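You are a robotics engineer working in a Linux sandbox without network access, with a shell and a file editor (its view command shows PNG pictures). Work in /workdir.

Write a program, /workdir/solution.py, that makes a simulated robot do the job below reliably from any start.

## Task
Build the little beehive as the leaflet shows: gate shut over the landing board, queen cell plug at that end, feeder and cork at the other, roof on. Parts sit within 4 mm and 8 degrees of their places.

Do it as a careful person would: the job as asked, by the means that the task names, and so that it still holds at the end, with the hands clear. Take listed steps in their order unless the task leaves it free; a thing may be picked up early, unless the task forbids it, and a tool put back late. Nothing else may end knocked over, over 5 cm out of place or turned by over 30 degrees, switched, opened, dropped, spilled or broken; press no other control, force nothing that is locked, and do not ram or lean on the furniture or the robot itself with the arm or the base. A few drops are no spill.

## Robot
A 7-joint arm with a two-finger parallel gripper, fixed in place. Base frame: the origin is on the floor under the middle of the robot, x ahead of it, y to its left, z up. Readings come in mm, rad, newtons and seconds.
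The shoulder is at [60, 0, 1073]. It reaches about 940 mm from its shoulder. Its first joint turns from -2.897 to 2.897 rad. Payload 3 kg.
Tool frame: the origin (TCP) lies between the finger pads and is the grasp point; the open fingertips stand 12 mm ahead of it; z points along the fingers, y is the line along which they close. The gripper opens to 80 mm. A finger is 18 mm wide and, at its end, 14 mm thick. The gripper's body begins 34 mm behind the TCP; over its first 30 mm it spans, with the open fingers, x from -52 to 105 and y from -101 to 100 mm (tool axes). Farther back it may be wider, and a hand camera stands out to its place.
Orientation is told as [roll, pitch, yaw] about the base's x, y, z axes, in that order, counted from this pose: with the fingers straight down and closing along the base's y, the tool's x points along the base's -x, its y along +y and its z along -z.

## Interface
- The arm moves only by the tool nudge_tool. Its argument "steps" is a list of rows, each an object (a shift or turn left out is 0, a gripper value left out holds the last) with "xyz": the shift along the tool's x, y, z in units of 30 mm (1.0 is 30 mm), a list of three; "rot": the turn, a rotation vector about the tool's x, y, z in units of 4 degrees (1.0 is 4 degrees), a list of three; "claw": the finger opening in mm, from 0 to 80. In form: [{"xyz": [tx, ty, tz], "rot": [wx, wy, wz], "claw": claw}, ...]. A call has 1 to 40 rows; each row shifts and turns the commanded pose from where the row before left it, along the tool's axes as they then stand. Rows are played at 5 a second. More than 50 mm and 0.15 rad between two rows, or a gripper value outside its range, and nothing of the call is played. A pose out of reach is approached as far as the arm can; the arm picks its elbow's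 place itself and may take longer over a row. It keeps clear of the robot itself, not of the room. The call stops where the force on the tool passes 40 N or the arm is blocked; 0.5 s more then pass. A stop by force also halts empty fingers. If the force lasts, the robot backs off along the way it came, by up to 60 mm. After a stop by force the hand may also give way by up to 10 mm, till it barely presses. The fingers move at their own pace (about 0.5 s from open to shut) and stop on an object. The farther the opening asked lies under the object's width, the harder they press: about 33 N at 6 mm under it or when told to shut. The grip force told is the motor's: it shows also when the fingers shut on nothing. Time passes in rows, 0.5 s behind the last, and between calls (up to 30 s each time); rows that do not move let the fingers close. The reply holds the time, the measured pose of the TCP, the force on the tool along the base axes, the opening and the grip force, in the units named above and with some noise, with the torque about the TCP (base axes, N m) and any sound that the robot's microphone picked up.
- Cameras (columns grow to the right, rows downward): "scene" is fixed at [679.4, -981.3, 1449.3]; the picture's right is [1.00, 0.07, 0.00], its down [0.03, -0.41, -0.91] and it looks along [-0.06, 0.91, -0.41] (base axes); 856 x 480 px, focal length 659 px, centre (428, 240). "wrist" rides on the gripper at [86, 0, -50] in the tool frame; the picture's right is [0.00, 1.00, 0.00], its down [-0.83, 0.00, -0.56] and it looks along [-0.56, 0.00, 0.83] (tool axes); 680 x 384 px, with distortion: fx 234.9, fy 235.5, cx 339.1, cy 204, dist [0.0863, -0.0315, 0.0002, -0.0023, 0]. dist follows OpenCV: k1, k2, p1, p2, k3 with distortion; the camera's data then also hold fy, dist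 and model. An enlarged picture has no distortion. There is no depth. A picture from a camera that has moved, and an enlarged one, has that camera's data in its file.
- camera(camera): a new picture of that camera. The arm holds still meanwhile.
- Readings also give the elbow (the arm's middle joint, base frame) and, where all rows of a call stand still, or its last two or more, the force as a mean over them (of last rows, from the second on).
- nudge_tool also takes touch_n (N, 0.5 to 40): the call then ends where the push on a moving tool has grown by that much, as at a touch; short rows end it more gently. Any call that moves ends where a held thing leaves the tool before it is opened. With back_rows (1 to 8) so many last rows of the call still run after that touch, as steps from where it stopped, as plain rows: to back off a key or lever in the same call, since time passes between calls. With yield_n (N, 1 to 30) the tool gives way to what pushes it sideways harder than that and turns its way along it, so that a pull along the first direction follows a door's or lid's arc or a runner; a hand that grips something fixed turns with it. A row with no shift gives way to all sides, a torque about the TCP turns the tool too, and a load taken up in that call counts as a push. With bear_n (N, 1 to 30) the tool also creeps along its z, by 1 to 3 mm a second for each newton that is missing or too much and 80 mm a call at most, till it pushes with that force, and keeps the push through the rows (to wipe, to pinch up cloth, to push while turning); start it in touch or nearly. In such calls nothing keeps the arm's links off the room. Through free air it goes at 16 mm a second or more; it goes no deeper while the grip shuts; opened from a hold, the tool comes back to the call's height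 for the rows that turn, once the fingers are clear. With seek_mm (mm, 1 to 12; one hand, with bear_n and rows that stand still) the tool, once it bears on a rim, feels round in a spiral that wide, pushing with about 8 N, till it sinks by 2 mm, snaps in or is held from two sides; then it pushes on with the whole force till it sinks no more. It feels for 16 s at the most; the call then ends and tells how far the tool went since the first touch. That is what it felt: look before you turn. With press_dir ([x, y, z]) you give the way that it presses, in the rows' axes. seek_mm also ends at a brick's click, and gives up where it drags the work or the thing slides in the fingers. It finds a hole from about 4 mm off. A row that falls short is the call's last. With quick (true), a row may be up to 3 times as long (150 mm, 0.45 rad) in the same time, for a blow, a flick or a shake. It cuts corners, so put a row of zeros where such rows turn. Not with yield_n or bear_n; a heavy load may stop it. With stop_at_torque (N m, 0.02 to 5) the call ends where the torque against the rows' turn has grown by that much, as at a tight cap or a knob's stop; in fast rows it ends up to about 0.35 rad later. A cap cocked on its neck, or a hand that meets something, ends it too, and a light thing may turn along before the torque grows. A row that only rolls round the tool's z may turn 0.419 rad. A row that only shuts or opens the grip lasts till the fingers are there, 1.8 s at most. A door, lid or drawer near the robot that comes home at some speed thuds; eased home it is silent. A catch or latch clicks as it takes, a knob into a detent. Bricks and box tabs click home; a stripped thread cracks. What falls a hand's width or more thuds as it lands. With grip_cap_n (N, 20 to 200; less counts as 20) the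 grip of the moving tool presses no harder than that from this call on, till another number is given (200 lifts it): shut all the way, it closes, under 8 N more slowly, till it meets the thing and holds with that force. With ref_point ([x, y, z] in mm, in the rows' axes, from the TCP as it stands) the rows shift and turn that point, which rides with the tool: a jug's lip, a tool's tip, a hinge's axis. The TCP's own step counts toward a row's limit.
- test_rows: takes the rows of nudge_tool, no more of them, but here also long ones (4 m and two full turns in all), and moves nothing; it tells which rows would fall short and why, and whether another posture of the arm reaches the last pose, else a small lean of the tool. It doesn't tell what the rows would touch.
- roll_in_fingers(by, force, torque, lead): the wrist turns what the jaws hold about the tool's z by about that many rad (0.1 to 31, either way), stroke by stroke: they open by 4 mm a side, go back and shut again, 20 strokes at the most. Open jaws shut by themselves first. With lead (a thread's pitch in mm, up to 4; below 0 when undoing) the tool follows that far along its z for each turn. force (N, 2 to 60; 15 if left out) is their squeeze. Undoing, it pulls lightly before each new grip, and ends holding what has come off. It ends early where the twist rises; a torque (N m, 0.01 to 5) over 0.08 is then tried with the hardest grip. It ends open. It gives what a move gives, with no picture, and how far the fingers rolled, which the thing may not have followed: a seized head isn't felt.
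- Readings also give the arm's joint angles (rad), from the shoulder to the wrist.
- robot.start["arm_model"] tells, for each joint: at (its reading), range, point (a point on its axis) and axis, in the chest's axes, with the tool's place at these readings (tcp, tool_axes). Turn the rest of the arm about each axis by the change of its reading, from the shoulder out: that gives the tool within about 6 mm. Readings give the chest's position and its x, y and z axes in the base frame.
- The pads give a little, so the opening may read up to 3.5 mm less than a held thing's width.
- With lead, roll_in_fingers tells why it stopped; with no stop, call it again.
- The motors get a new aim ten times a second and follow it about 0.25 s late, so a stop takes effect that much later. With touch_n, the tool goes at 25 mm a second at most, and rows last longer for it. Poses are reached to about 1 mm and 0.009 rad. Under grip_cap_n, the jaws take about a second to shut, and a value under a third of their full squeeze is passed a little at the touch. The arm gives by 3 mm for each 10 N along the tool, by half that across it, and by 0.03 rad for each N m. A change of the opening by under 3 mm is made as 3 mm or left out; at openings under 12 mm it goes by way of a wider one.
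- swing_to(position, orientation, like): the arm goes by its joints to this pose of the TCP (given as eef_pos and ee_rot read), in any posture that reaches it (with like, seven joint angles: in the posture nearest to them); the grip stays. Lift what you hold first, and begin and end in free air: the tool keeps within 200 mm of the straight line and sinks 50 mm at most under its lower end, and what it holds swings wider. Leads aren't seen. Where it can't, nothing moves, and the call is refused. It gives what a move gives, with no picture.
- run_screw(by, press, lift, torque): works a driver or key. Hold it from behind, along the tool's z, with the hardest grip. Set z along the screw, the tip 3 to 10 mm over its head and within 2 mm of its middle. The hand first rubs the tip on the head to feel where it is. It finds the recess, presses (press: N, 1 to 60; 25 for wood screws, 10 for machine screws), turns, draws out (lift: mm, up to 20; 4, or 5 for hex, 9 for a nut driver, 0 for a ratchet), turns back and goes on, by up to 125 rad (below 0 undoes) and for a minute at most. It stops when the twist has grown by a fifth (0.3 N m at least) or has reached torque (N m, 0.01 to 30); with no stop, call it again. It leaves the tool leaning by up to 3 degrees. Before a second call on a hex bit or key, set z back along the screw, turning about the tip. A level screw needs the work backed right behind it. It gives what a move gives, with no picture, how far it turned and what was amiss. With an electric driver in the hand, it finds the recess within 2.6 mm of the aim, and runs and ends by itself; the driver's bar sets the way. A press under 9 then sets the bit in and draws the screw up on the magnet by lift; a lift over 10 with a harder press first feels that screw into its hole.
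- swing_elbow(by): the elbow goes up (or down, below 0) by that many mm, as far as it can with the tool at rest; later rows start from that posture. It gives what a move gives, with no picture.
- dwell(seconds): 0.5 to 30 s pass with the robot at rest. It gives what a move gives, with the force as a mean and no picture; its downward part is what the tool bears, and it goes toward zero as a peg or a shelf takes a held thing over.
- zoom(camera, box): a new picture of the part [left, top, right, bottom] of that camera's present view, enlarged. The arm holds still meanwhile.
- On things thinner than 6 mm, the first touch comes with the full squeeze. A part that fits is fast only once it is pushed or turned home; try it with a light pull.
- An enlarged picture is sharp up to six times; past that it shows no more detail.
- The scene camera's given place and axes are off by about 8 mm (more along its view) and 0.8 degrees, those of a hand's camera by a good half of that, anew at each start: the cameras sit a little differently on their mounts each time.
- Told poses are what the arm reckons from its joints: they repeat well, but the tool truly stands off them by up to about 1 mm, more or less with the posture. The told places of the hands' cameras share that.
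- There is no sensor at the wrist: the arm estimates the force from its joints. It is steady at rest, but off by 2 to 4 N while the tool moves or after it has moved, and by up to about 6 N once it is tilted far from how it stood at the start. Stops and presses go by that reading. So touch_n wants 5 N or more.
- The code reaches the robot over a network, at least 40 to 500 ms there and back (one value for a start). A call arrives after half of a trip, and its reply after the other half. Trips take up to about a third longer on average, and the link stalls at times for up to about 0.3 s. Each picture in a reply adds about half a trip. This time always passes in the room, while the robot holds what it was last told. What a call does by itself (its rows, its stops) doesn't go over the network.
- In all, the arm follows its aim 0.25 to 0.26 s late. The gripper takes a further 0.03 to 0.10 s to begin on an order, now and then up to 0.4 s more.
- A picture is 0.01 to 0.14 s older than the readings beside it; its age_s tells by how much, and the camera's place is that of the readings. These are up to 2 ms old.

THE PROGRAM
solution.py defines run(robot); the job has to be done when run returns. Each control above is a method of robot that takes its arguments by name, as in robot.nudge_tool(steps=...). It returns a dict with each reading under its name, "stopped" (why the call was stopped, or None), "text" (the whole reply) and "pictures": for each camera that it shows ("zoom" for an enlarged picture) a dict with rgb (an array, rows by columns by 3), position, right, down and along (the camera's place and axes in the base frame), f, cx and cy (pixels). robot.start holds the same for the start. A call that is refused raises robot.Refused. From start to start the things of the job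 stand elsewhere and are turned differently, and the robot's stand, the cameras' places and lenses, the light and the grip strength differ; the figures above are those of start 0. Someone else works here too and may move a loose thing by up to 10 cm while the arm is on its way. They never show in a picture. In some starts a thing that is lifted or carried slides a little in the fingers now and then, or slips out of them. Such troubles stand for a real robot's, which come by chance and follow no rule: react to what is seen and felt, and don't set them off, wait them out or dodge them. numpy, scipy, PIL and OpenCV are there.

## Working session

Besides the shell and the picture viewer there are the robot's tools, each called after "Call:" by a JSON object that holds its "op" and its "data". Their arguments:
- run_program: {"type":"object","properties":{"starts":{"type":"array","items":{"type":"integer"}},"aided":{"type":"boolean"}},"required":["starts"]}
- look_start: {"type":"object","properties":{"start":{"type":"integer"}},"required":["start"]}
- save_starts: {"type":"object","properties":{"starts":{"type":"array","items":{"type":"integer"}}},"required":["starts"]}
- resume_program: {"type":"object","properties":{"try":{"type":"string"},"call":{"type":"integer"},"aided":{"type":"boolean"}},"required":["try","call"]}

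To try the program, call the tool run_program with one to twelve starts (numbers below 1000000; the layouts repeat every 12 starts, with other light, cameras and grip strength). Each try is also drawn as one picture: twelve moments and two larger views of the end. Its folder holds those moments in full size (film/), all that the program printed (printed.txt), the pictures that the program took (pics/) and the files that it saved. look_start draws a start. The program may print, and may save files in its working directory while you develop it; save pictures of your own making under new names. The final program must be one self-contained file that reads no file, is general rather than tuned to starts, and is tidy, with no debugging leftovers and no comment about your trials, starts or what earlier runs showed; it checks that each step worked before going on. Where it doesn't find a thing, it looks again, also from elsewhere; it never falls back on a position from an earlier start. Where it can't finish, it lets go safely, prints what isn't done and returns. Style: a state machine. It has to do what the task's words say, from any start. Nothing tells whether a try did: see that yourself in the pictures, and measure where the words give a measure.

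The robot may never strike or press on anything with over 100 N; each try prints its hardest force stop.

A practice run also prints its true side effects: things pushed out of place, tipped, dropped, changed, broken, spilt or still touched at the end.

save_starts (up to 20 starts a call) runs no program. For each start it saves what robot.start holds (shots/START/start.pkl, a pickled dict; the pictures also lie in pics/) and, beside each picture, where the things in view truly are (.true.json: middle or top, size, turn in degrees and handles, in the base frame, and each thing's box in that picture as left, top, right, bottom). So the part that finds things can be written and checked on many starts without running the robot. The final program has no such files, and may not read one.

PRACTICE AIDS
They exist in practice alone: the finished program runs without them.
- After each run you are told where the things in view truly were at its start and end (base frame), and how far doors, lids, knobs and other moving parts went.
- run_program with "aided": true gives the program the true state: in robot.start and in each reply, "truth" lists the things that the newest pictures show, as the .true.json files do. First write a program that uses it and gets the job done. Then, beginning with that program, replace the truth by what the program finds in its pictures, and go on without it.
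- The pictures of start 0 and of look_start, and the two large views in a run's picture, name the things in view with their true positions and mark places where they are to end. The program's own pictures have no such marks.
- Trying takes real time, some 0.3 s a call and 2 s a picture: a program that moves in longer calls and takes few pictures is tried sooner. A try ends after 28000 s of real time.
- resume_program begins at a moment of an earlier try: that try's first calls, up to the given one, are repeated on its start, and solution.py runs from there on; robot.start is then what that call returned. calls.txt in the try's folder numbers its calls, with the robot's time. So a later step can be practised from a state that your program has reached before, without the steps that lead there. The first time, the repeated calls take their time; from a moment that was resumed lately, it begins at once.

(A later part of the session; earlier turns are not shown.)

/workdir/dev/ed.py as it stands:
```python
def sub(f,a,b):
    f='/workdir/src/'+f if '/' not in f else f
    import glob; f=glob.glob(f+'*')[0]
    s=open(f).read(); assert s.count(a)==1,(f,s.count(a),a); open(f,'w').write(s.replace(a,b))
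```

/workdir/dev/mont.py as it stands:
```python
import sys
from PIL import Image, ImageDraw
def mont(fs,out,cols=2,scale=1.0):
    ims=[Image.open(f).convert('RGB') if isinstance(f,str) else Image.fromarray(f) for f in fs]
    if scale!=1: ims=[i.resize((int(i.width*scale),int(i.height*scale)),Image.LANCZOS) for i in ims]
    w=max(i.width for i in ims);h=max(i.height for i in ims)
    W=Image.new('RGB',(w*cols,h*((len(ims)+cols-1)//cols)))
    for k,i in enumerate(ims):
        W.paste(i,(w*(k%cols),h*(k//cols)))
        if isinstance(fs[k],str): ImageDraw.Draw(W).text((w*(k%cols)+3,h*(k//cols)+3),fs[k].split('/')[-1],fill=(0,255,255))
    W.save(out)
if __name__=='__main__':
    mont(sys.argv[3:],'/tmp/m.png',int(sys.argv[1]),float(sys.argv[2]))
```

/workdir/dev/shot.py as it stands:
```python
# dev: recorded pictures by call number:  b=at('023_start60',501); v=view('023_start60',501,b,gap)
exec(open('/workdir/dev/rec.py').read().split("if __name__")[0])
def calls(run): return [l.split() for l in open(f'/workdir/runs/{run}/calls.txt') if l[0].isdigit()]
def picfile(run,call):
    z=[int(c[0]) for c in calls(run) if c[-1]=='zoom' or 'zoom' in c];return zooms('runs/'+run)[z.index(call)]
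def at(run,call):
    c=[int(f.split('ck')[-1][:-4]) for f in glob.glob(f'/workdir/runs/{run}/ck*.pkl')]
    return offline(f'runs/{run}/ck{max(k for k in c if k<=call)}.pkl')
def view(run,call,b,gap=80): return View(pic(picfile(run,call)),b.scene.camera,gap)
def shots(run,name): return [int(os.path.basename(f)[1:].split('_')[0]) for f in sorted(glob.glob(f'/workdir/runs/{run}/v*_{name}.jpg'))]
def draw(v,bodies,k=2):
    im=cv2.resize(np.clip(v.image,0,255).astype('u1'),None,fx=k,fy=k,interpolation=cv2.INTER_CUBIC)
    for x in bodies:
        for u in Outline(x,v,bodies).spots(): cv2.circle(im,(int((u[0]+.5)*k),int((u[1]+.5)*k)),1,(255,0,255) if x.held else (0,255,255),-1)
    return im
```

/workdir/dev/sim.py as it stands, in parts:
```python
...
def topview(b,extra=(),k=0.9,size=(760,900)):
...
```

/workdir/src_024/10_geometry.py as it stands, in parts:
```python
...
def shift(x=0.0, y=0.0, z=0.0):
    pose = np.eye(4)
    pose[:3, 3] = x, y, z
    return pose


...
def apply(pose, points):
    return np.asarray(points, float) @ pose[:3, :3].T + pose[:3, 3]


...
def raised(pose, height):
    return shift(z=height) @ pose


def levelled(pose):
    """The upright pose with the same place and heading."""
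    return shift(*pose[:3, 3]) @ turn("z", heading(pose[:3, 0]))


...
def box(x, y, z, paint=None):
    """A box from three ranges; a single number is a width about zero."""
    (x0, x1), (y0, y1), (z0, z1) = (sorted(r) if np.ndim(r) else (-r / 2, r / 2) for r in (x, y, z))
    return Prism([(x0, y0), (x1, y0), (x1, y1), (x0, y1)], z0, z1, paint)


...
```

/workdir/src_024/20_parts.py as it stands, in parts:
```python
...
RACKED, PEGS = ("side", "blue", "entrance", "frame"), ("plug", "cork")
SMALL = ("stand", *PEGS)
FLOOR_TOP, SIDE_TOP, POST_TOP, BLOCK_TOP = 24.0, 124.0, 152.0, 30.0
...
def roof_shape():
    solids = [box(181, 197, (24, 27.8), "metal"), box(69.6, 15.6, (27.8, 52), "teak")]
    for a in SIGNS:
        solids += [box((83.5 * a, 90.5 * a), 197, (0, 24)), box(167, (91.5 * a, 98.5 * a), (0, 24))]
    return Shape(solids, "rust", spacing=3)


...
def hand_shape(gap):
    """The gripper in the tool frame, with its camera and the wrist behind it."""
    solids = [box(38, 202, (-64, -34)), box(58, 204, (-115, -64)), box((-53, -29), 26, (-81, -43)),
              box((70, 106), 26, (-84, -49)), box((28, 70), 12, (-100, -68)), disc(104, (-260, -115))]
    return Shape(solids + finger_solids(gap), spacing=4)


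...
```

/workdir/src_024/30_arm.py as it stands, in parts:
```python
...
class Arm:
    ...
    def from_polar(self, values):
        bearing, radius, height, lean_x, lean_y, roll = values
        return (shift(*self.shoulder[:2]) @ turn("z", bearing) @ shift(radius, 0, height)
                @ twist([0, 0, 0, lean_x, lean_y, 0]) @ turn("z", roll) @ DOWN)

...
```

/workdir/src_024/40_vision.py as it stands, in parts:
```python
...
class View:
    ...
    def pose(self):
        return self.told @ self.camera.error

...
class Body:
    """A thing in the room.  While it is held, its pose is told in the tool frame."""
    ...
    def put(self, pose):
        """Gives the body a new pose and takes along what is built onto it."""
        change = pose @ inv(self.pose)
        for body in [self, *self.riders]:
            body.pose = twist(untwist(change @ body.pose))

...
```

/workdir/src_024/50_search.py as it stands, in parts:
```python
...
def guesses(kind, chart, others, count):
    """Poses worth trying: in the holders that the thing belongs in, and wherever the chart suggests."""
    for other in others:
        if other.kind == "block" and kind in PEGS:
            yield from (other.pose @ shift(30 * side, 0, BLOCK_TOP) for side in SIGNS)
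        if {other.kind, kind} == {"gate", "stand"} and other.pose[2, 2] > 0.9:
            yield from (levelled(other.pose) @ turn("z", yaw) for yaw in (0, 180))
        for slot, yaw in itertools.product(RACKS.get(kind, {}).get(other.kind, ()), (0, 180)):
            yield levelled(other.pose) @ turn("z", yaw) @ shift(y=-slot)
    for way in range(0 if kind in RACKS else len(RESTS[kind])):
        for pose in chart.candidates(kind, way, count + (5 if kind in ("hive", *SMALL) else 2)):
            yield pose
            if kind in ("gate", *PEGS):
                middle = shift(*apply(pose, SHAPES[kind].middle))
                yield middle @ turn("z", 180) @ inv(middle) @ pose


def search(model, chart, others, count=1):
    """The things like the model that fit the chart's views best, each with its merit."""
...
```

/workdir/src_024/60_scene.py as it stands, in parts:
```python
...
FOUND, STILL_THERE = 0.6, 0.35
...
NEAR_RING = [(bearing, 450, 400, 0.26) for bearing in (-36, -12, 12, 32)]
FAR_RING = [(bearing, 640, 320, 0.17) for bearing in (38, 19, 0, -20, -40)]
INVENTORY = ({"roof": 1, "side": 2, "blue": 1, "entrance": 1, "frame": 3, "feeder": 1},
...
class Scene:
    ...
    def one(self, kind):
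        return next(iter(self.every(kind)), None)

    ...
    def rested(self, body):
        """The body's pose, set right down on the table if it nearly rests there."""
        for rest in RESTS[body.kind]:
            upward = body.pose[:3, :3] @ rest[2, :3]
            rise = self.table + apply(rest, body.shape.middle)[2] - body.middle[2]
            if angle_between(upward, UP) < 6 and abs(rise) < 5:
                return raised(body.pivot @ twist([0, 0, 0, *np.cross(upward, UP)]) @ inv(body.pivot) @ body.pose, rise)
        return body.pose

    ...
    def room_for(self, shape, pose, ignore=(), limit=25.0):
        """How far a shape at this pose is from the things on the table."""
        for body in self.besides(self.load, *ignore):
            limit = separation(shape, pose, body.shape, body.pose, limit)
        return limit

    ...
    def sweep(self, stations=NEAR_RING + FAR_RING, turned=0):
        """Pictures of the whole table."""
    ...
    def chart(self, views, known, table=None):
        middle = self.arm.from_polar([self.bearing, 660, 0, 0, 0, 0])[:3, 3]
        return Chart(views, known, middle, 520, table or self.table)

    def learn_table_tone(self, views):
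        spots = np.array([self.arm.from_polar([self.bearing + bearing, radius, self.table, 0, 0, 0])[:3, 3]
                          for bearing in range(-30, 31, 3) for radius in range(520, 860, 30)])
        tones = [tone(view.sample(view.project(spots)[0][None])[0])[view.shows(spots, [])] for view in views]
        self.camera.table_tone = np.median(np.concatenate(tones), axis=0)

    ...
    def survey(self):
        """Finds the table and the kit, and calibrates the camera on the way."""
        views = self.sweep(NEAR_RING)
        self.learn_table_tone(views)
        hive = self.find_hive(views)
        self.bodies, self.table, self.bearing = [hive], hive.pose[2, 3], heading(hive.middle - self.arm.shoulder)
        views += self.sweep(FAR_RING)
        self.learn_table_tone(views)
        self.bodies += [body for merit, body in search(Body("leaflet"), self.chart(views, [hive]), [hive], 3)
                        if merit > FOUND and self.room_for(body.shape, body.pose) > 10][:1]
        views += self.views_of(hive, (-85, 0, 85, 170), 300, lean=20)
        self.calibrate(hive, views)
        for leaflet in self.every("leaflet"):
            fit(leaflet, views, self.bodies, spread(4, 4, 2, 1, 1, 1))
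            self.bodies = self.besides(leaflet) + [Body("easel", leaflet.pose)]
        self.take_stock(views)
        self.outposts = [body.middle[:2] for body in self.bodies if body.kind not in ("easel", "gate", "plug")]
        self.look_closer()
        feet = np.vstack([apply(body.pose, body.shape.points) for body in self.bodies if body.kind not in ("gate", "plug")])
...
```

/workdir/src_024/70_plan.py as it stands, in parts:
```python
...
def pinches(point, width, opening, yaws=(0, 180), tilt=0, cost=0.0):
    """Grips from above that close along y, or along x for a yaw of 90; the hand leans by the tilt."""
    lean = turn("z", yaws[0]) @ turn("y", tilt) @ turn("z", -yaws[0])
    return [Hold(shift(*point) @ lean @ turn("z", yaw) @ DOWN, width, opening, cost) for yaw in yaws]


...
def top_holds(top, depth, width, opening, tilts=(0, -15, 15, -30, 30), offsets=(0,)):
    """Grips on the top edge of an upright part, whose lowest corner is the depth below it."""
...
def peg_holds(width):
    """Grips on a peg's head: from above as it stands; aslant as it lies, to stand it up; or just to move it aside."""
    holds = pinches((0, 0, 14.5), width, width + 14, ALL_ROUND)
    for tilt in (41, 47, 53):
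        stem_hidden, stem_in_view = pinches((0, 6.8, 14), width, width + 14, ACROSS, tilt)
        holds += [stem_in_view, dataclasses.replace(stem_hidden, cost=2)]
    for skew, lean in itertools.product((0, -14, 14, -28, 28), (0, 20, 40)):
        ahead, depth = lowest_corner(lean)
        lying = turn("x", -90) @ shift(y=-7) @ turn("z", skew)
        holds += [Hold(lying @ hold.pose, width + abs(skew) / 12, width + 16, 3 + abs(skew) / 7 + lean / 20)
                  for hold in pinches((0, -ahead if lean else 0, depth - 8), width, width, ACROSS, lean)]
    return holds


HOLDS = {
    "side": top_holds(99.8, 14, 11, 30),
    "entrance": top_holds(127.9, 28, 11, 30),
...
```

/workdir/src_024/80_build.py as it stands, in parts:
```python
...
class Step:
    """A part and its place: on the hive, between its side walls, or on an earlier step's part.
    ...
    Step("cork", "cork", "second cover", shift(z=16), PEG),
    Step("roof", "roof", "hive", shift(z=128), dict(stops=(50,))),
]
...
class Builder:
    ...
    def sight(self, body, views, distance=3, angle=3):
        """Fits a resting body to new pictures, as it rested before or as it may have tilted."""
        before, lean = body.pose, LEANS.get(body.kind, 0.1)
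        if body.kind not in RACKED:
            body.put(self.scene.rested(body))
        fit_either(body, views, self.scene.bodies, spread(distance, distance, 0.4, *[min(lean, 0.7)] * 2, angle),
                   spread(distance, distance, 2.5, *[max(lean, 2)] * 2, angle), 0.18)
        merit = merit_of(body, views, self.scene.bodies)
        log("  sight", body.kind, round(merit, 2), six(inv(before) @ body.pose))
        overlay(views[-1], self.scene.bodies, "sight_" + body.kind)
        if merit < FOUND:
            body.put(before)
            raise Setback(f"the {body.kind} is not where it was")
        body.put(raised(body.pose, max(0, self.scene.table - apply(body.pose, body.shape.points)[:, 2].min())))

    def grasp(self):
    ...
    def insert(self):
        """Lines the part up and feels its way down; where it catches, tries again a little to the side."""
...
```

```bash
cd /workdir && cat > /tmp/e5.py <<'EOF'
import sys; sys.path.insert(0,'/workdir/dev')
from ed import sub
sub('20_','solids = [box(181, 197, (24, 27.8), "metal")','solids = [box(181, 197, (24, 27.8), "metal"), box(167, 183, (21, 24))')
sub('80_','Step("roof", "roof", "hive", shift(z=128), dict(stops=(50,)))','Step("roof", "roof", "hive", shift(z=131), dict(stops=(45,), tolerance=(0.8, 0.8)))')
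sub('70_','"side": top_holds(99.8, 14, 11, 30)','"side": top_holds(99.8, 20, 11, 30)')
sub('70_','holds = pinches((0, 0, 14.5), width','holds = pinches((0, 0, 15), width')
sub('60_','''        """The body's pose, set right down on the table if it nearly rests there."""
''','''        """The body's pose, set right down on the table, or a peg's on its block, if it nearly rests there."""
        rise = self.table + BLOCK_TOP - body.pose[2, 3]
        if body.kind in PEGS and body.pose[2, 2] > 0.98 and abs(rise) < 5:
            return raised(levelled(body.pose), rise)
''')
sub('80_','''        body.put(raised(body.pose, max(0, self.scene.table - apply(body.pose, body.shape.points)[:, 2].min())))
''','''        sunk = self.scene.table - apply(body.pose, body.shape.points)[:, 2].min()
        if body.kind in PEGS and body.pose[2, 2] > 0.98:
            sunk = self.scene.rested(body)[2, 3] - body.pose[2, 3]
        body.put(raised(body.pose, max(0, sunk)))
''')
sub('60_','''FAR_RING = [''','''OUTLOOKS = [(bearing, 500, 380, -0.2) for bearing in (-14, 14)]
FAR_RING = [''')
sub('60_','''        views += self.sweep(FAR_RING)
        self.learn_table_tone(views)
        self.bodies += [body for merit, body in search(Body("leaflet"), self.chart(views, [hive]), [hive], 3)
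                        if merit > FOUND and self.room_for(body.shape, body.pose) > 10][:1]
''','''        views += self.sweep(OUTLOOKS + FAR_RING)
        self.learn_table_tone(views)
        for turned in (0, -12, 12):
            views += self.sweep(OUTLOOKS, turned) if turned else []
            self.bodies += [body for merit, body in search(Body("leaflet"), self.chart(views, [hive]), [hive]) if merit > FOUND]
            if self.one("leaflet"):
                break
''')
sub('50_','count + (5 if kind in ("hive", *SMALL) else 2)','count + (5 if kind in ("hive", "leaflet", *SMALL) else 2)')
EOF
python3 /tmp/e5.py; cat > /tmp/t1.py <<'EOF'
exec(open('/workdir/dev/shot.py').read())
b=at('024_start76',420)
t=b.arm.from_polar([21.18,553.85,778.31,.35,.34,88.85])
cv2.imwrite('/tmp/top.png',topview(b,[(hand_shape(0),t,(0,0,255),'h')],k=1.3,size=(560,700)))
EOF
python3 /tmp/t1.py; f=$(ls runs/024_start76/v*sight_plug.jpg); echo $f | tr ' ' '\n' | cut -d/ -f3 | tr '\n' ' '; python3 dev/mont.py 3 0.42 /tmp/top.png $(echo $f | cut -d' ' -f1,2,3,4,6)
```

```text
v409_sight_plug.jpg v413_sight_plug.jpg v421_sight_plug.jpg v437_sight_plug.jpg v441_sight_plug.jpg v449_sight_plug.jpg v453_sight_plug.jpg v461_sight_plug.jpg v465_sight_plug.jpg v473_sight_plug.jpg v477_sight_plug.jpg v485_sight_plug.jpg v489_sight_plug.jpg v497_sight_plug.jpg v501_sight_plug.jpg v509_sight_plug.jpg v526_sight_plug.jpg v530_sight_plug.jpg v538_sight_plug.jpg v542_sight_plug.jpg v568_sight_plug.jpg v584_sight_plug.jpg v589_sight_plug.jpg 
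```

View /tmp/m.png

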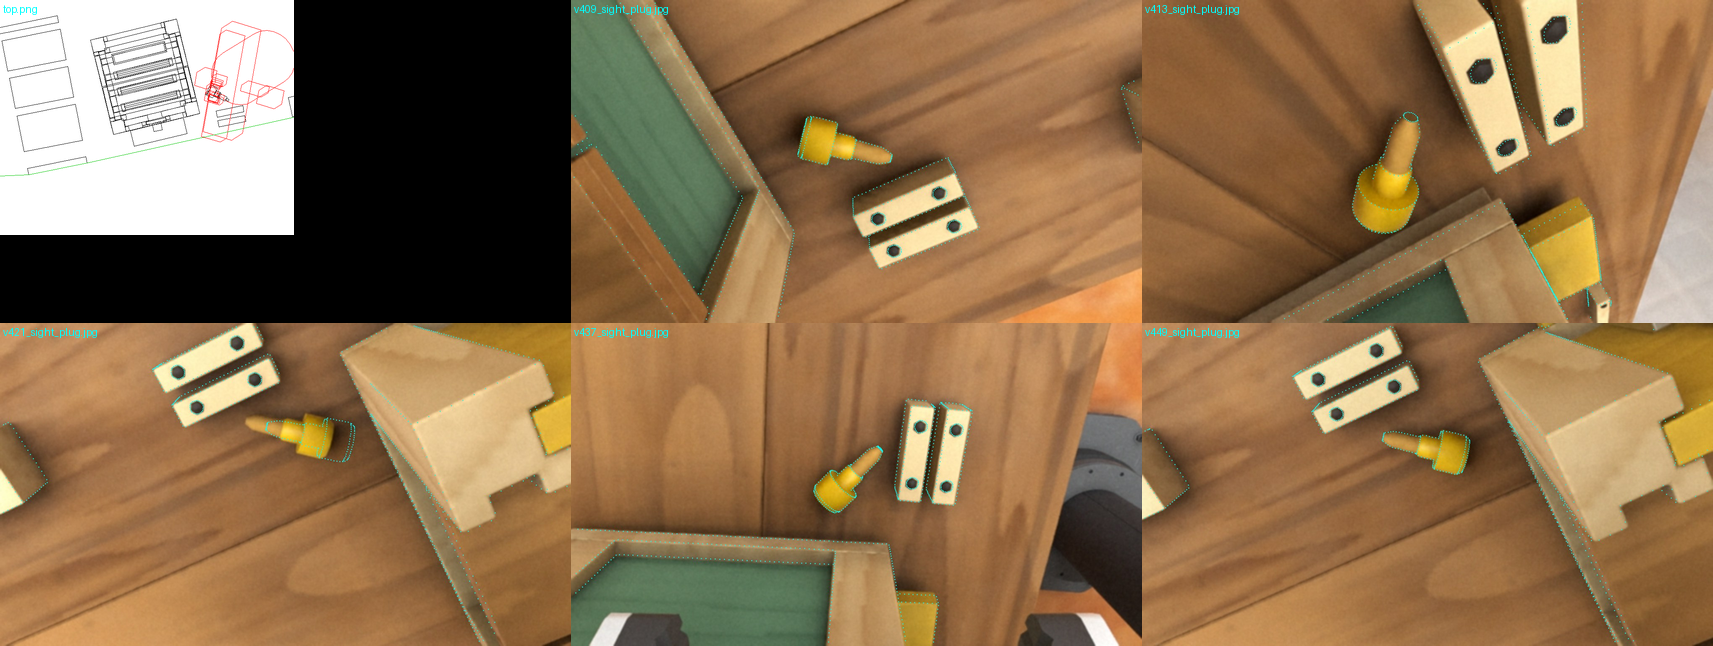

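```bash
cd /workdir; ls; wc -l src/*.py; cat src/10_geometry.py src/20_parts.py
```

```text
__pycache__
dev
lg
lgs
mk
pics
runs
shots
solution.py
src
src_023
src_024
start0
   228 src/10_geometry.py
   131 src/20_parts.py
   176 src/30_arm.py
   292 src/40_vision.py
   206 src/50_search.py
   349 src/60_scene.py
   327 src/70_plan.py
   462 src/80_build.py
  2171 total
"""Builds the little beehive.

Lengths are in mm, angles in degrees unless a name says otherwise, and poses
are 4x4 matrices.  Every part has a solid model that is fitted to the edges in
the wrist camera's pictures.  A state machine follows the leaflet's steps and
checks each one in a fresh picture before it goes on.
"""
import contextlib
import dataclasses
import functools
import heapq
import itertools

import cv2
import numpy as np
from scipy.optimize import least_squares
from scipy.spatial.transform import Rotation

# ---------------------------------------------------------------- geometry

UP = np.array([0.0, 0.0, 1.0])


def shift(x=0.0, y=0.0, z=0.0):
    pose = np.eye(4)
    pose[:3, 3] = x, y, z
    return pose


def twist(six):
    """The pose for a shift (mm) and a rotation vector (rad)."""
    pose = shift(*six[:3])
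    pose[:3, :3] = Rotation.from_rotvec(six[3:]).as_matrix()
    return pose


def untwist(pose):
    return np.r_[pose[:3, 3], Rotation.from_matrix(pose[:3, :3]).as_rotvec()]


def turn(axis, degrees):
    i, j = {"x": (1, 2), "y": (2, 0), "z": (0, 1)}[axis]
    c, s = np.cos(np.radians(degrees)), np.sin(np.radians(degrees))
    pose = np.eye(4)
    pose[i, i], pose[i, j], pose[j, i], pose[j, j] = c, -s, s, c
    return pose


def inv(pose):
    back = np.eye(4)
    back[:3, :3] = pose[:3, :3].T
    back[:3, 3] = -pose[:3, :3].T @ pose[:3, 3]
    return back


def apply(pose, points):
    return np.asarray(points, float) @ pose[:3, :3].T + pose[:3, 3]


def unit(vectors):
    return vectors / np.maximum(np.linalg.norm(vectors, axis=-1, keepdims=True), 1e-9)


def cross(a, b):
    return np.array([a[1] * b[2] - a[2] * b[1], a[2] * b[0] - a[0] * b[2], a[0] * b[1] - a[1] * b[0]])


def heading(vector):
    return np.degrees(np.arctan2(vector[1], vector[0]))


def angle_between(a, b):
    return np.degrees(np.arccos(np.clip(unit(a) @ unit(b), -1, 1)))


def apart(a, b):
    """The distance and the angle between two poses."""
    six = untwist(inv(a) @ b)
    return np.linalg.norm(six[:3]), np.degrees(np.linalg.norm(six[3:]))


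def blend(a, b, share):
    """The pose on the straight way from a to b."""
    return a @ twist(untwist(inv(a) @ b) * share)


def raised(pose, height):
    return shift(z=height) @ pose


def levelled(pose):
    """The upright pose with the same place and heading."""
    return shift(*pose[:3, 3]) @ turn("z", heading(pose[:3, 0]))


class Prism:
    """A convex outline drawn out along z, on the way to which it may grow or shrink by the taper."""

    def __init__(self, outline, bottom, top, paint, taper=1.0):
        self.outline, self.paint = np.array(outline, float), paint
        self.bottom, self.top, self.taper = bottom, top, taper
        self.round = len(outline) > 4
        foot = np.c_[self.outline, np.full(len(outline), bottom)]
        sides = unit(np.cross(np.roll(foot, -1, 0) - foot, foot * (taper - 1, taper - 1, 0) + (top - bottom) * UP))
        self.normals = np.vstack([sides, -UP, UP])
        self.offsets = np.r_[(sides * foot).sum(1), -bottom, top]

    def edges(self):
        """Yields the two ends, the two faces' normals and whether the edge is only a limb."""
        for k, here in enumerate(self.outline):
            there = self.outline[(k + 1) % len(self.outline)]
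            side = self.normals[k]
            yield np.r_[here, self.bottom], np.r_[there, self.bottom], side, -UP, False
            yield np.r_[here * self.taper, self.top], np.r_[there * self.taper, self.top], side, UP, False
            before = self.normals[(k - 1) % len(self.outline)]
            yield np.r_[here, self.bottom], np.r_[here * self.taper, self.top], side, before, self.round

    def faces(self, spacing):
        """Yields points spread over the faces, clear of the edges, each with its normal."""
        low, high = np.r_[self.outline.min(0), self.bottom], np.r_[self.outline.max(0), self.top]
        counts = np.maximum(np.round((high - low) / spacing), 1)
        grid = [a + (b - a) * (np.arange(n) + 0.5) / n for a, b, n in zip(low, high, counts)]
        for x, y in itertools.product(*grid[:2]):
            if (self.normals[:-2, :2] @ (x, y) < self.offsets[:-2] - 0.9).all():
                yield np.r_[x, y, self.bottom, -UP]
                yield np.r_[x, y, self.top, UP]
        for k in range(0, len(self.outline), 3 if self.round else 1):
            here, there = self.outline[k], self.outline[(k + 1) % len(self.outline)]
            count = max(1, round(np.linalg.norm(there - here) / spacing))
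            for share, z in itertools.product((np.arange(count) + 0.5) / count, grid[2]):
                yield np.r_[here + share * (there - here), z, self.normals[k]]

    def distance(self, points):
        """A lower bound of the distance from the points; negative inside."""
        return (points @ self.normals.T - self.offsets).max(1)

    def hides(self, points, eye):
        """Which points have this solid between them and the eye."""
        start = points @ self.normals.T - self.offsets + 0.15
        slope = (self.normals @ eye - self.offsets + 0.15) - start
        slope[abs(slope) < 1e-9] = 1e-9
        crossing = -start / slope
        enter = np.where(slope < 0, crossing, 0).max(1)
        leave = np.where(slope > 0, crossing, 1).min(1)
        return enter < leave


def box(x, y, z, paint=None):
    """A box from three ranges; a single number is a width about zero."""
    (x0, x1), (y0, y1), (z0, z1) = (sorted(r) if np.ndim(r) else (-r / 2, r / 2) for r in (x, y, z))
    return Prism([(x0, y0), (x1, y0), (x1, y1), (x0, y1)], z0, z1, paint)


def disc(diameter, z, paint=None, x=0.0, y=0.0, taper=1.0):
    around = np.linspace(0, 2 * np.pi, 24, endpoint=False)
    return Prism(np.c_[np.cos(around), np.sin(around)] * diameter / 2 + (x, y), *z, paint, taper)


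def turned(profile, paint=None):
    """The solids of a turned piece, from its diameters at rising heights."""
    return [disc(a, (low, high), paint, taper=b / a) for (a, low), (b, high) in zip(profile, profile[1:])]


class Shape:
    """A union of prisms, with points along its outer edges, round its marks and over its skin."""

    def __init__(self, solids, paint=None, marks=(), spacing=2.5):
        self.solids, self.marks = solids, marks
        rows = []
        for solid in list(solids) + list(marks):
            for a, b, first, second, limb in solid.edges():
                if solid in marks:
                    if second[2] < 1:
                        continue
                    first = UP
                count = max(1, int(round(np.linalg.norm(b - a) / spacing)))
                for share in (np.arange(count) + 0.5) / count:
                    rows.append(np.r_[a + share * (b - a), unit(b - a), first, second, limb])
        rows = np.array(rows)
        points, first, second = rows[:, :3], rows[:, 6:9], rows[:, 9:12]
        is_mark = (first == second).all(1)
        outer = np.ones(len(rows), bool)
        for probe in (first + second, first - 0.5 * second, second - 0.5 * first):
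            outer &= self.distance(points + 0.1 * probe) > 0
        rows = rows[outer | is_mark]
        self.points, self.tangents = rows[:, :3], rows[:, 3:6]
        self.first, self.second, self.limb = rows[:, 6:9], rows[:, 9:12], rows[:, 12] > 0
        self.low, self.high = self.points.min(0), self.points.max(0)
        self.middle = (self.low + self.high) / 2
        self.radius = np.linalg.norm(self.points - self.middle, axis=1).max()
        faces = [(row, solid.paint or paint) for solid in solids for row in solid.faces(3 * spacing)]
        rows = np.array([row for row, _ in faces])
        outer = self.distance(rows[:, :3] + 0.1 * rows[:, 3:]) > 0
        for mark in marks:
            outer &= mark.distance(rows[:, :3]) > 1
        self.skin, self.normals = rows[outer, :3], rows[outer, 3:]
        self.paints = np.array([name for _, name in faces])[outer]
        self.cloud = np.vstack([self.points[::2], self.skin])

    def distance(self, points):
        return np.min([solid.distance(points) for solid in self.solids], axis=0)

    def hides(self, points, eye):
        hidden = np.zeros(len(points), bool)
        rays = points - eye
        nearest = np.clip(rays @ (self.middle - eye) / (rays * rays).sum(1), 0, 1)
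        near = np.linalg.norm(eye + nearest[:, None] * rays - self.middle, axis=1) < self.radius + 2
        if near.any():
            hidden[near] = np.any([solid.hides(points[near], eye) for solid in self.solids], axis=0)
        return hidden

    def facing(self, eye):
        """Which edge points can show from the eye, if nothing is in between."""
        rays = eye - self.points
        first, second = (rays * self.first).sum(1) > 0, (rays * self.second).sum(1) > 0
        return np.where(self.limb, first != second, first | second)



def separation(a, a_pose, b, b_pose, limit):
    """How far two shapes are apart, up to the limit; negative where they overlap."""
    relative = inv(b_pose) @ a_pose
    if np.linalg.norm(apply(relative, a.middle) - b.middle) < a.radius + b.radius + limit:
        for points, shape in ((apply(relative, a.cloud), b), (apply(inv(relative), b.cloud), a)):
            near = points[((points > shape.low - max(limit, 0)) & (points < shape.high + max(limit, 0))).all(1)]
            if len(near):
                limit = min(limit, shape.distance(near).min())
    return limit

# ---------------------------------------------------------------- the kit

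SIGNS = (1, -1)
RACKS = {"wall rack": {"blue": (0,), "side": (69.8, 139.9)}, "frame rack": {"frame": (-65, 0, 65)}}
RACKED, PEGS = ("side", "blue", "entrance", "frame"), ("plug", "cork")
SMALL = ("stand", *PEGS)
FLOOR_TOP, SIDE_TOP, POST_TOP, BLOCK_TOP = 24.0, 124.0, 152.0, 30.0


def hive_shape():
    solids = [box(162, 178.2, (14, FLOOR_TOP)), box(100, (-119, -89.3), (16, FLOOR_TOP), "yellow")]
    post = [((57.3, 81), (65.3, 89.1)), ((72.3, 81), (59.3, 65.3)),
            ((51.3, 59.75), (59.3, 67.8)), ((51.3, 57.3), (80.3, 89.1))]
    for a, b, (x, y) in itertools.product(SIGNS, SIGNS, post):
        solids.append(box(np.multiply(x, a), np.multiply(y, b), (FLOOR_TOP, POST_TOP)))
    return Shape(solids, "pine")


def side_shape():
    ends = [-64.45] + [y + side for y in (-45, -15, 15, 45) for side in (-5.9, 5.9)] + [64.45]
    teeth = [box(ends[k:k + 2], 10.8, (90, 99.8)) for k in range(0, 10, 2)]
    return Shape([box(128.9, 10.8, (0, 90))] + teeth, "green")


def entrance_shape():
    solids = [box(112.9, 10.8, (14, 127.9))]
    for a in SIGNS:
        solids += [box((13 * a, 56.45 * a), 10.8, (0, 14)),
                   box((18.8 * a, 26 * a), (-11.9, -5.4), (0, 55.7), "metal"),
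                   box((13 * a, 26 * a), (-14.6, -11.9), (0, 55.7), "metal")]
    return Shape(solids, "yellow", spacing=2)


def frame_shape():
    bars = [box((49 * a, 55 * a), 14, (0, 75)) for a in SIGNS]
    return Shape(bars + [box(110, 13.9, (75, 83.8)), box(142, 9.8, (76, 83.8)),
                         box(98, 14, (0, 6)), box(98, 3, (6, 75), "wax")], "pine")


def feeder_shape():
    solids = [box(95, 15, (0, 2))]
    for a in SIGNS:
        solids += [box(99.4, (7.5 * a, 9.7 * a), (0, 83.8)), box((47.5 * a, 49.7 * a), 15, (0, 83.8)),
                   box((49.7 * a, 70.9 * a), 9.8, (76, 83.8))]
    return Shape(solids, "red")


def cover_shape():
    lips = [box((72.6 * a, 80.6 * a), 57.1, (0, 8)) for a in SIGNS]
    return Shape(lips + [box(161.2, 57.1, (8, 15.8))], "oak", [disc(12, (8, 15.8))])


def roof_shape():
    solids = [box(181, 197, (24, 27.8), "metal"), box(167, 183, (21, 24)), box(69.6, 15.6, (27.8, 52), "teak")]
    for a in SIGNS:
        solids += [box((83.5 * a, 90.5 * a), 197, (0, 24)), box(167, (91.5 * a, 98.5 * a), (0, 24))]
    return Shape(solids, "rust", spacing=3)


def stand_shape():
    screws = [disc(6.3, (0, 21.5), x=15 * a, y=9 * b) for a in SIGNS for b in SIGNS]
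    return Shape([box(50, (3.3 * a, 15 * a), (0, 21.5)) for a in SIGNS], "pine", screws, spacing=2)


def block_shape():
    holes = [disc(12.5, (0, 29.8), x=30 * a) for a in SIGNS]
    screws = [disc(6.3, (0, 29.8), x=52 * a, y=10.8 * a) for a in SIGNS]
    return Shape([box(120, 36, (0, 29.8))], "pine", holes + screws)


def rack_shape(width, ends):
    return Shape([box(width, ends[k:k + 2], (0, 18)) for k in range(0, len(ends), 2)], "pine", spacing=4)


SHAPES = {
    "hive": hive_shape(),
    "side": side_shape(),
    "entrance": entrance_shape(),
    "blue": Shape([box(112.9, 10.8, (0, 127.9))], "blue"),
    "gate": Shape([box(35.9, 5, (0, 89.8)), box(15.8, (-17.6, -2.5), (68, 87.7), "teak")], "metal", spacing=1.5),
    "frame": frame_shape(),
    "feeder": feeder_shape(),
    "cover": cover_shape(),
    "plug": Shape(turned([(20, 0), (20, 12), (17.8, 14)]) + turned([(10, -10), (11, -8), (11, 0)])
                  + turned([(4, -28), (8, -23), (8.6, -10)], "cell"), "amber", spacing=1.5),
    "cork": Shape(turned([(20.2, 0), (21, 10), (18, 14)]) + turned([(9.2, -8), (11, -5.5), (11, 0)]), "cork", spacing=1.5),
    "roof": roof_shape(),
    "stand": stand_shape(),
    "block": block_shape(),
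    "wall rack": rack_shape(109, (-18.4, -6.5, 6.5, 63.3, 76.3, 133.2, 146.6, 214, 245, 256.4)),
    "frame rack": rack_shape(99, (-152, -140.4, -118.8, -73, -56.9, -8.1, 8.1, 56.9, 73.3, 84.7)),
    "leaflet": Shape([box(420, 2, (0, 306))], "metal", spacing=5),
    "easel": Shape([box(470, 4, (0, 330))], "metal", spacing=6),
}


def laid(kind, axis="x", degrees=0):
    """The pose of a thing that is tipped over like this and rests on the plane z = 0."""
    return raised(turn(axis, degrees), -apply(turn(axis, degrees), SHAPES[kind].points)[:, 2].min())


# How things stand on the table, and how else they may be met.
STANCES = {kind: np.eye(4) for kind in SHAPES}
STANCES.update(gate=laid("gate", "x", 77.5), plug=laid("plug", "x", 90), cork=laid("cork", "x", 90),
               leaflet=laid("leaflet", "x", -30))
RESTS = {kind: [stance] for kind, stance in STANCES.items()}
RESTS["gate"] += [laid("gate", "x", 100), laid("gate", "x", -90), np.eye(4)]
LEANS = {"gate": 3, "plug": 0.3, "cork": 0.3, "leaflet": 1, "side": 0.5, "entrance": 0.5, "blue": 0.5, "frame": 0.5}


def finger_solids(gap, margin=0.0):
    steps = ((0, 14.4, -6, 12, 18), (8, 18, -10, -6, 19), (10, 20.2, -14, -10, 19), (11, 22.3, -18, -14, 20),
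             (11, 25.5, -34, -18, 22))
    return [box(width + 2 * margin, np.multiply((gap / 2 + inner - margin, gap / 2 + outer + margin), a),
                (back - margin, front + margin))
            for a in SIGNS for inner, outer, back, front, width in steps]


@functools.lru_cache(None)
def hand_shape(gap):
    """The gripper in the tool frame, with its camera and the wrist behind it."""
    solids = [box(38, 202, (-64, -34)), box(58, 204, (-115, -64)), box((-53, -29), 26, (-81, -43)),
              box((70, 106), 26, (-84, -49)), box((28, 70), 12, (-100, -68)), disc(104, (-260, -115))]
    return Shape(solids + finger_solids(gap), spacing=4)


@functools.lru_cache(None)
def blind_shape(gap):
    """What the gripper hides from its own camera."""
    return Shape([box(42, 204, (-64, -32))] + finger_solids(gap, 1.5), spacing=20)
```

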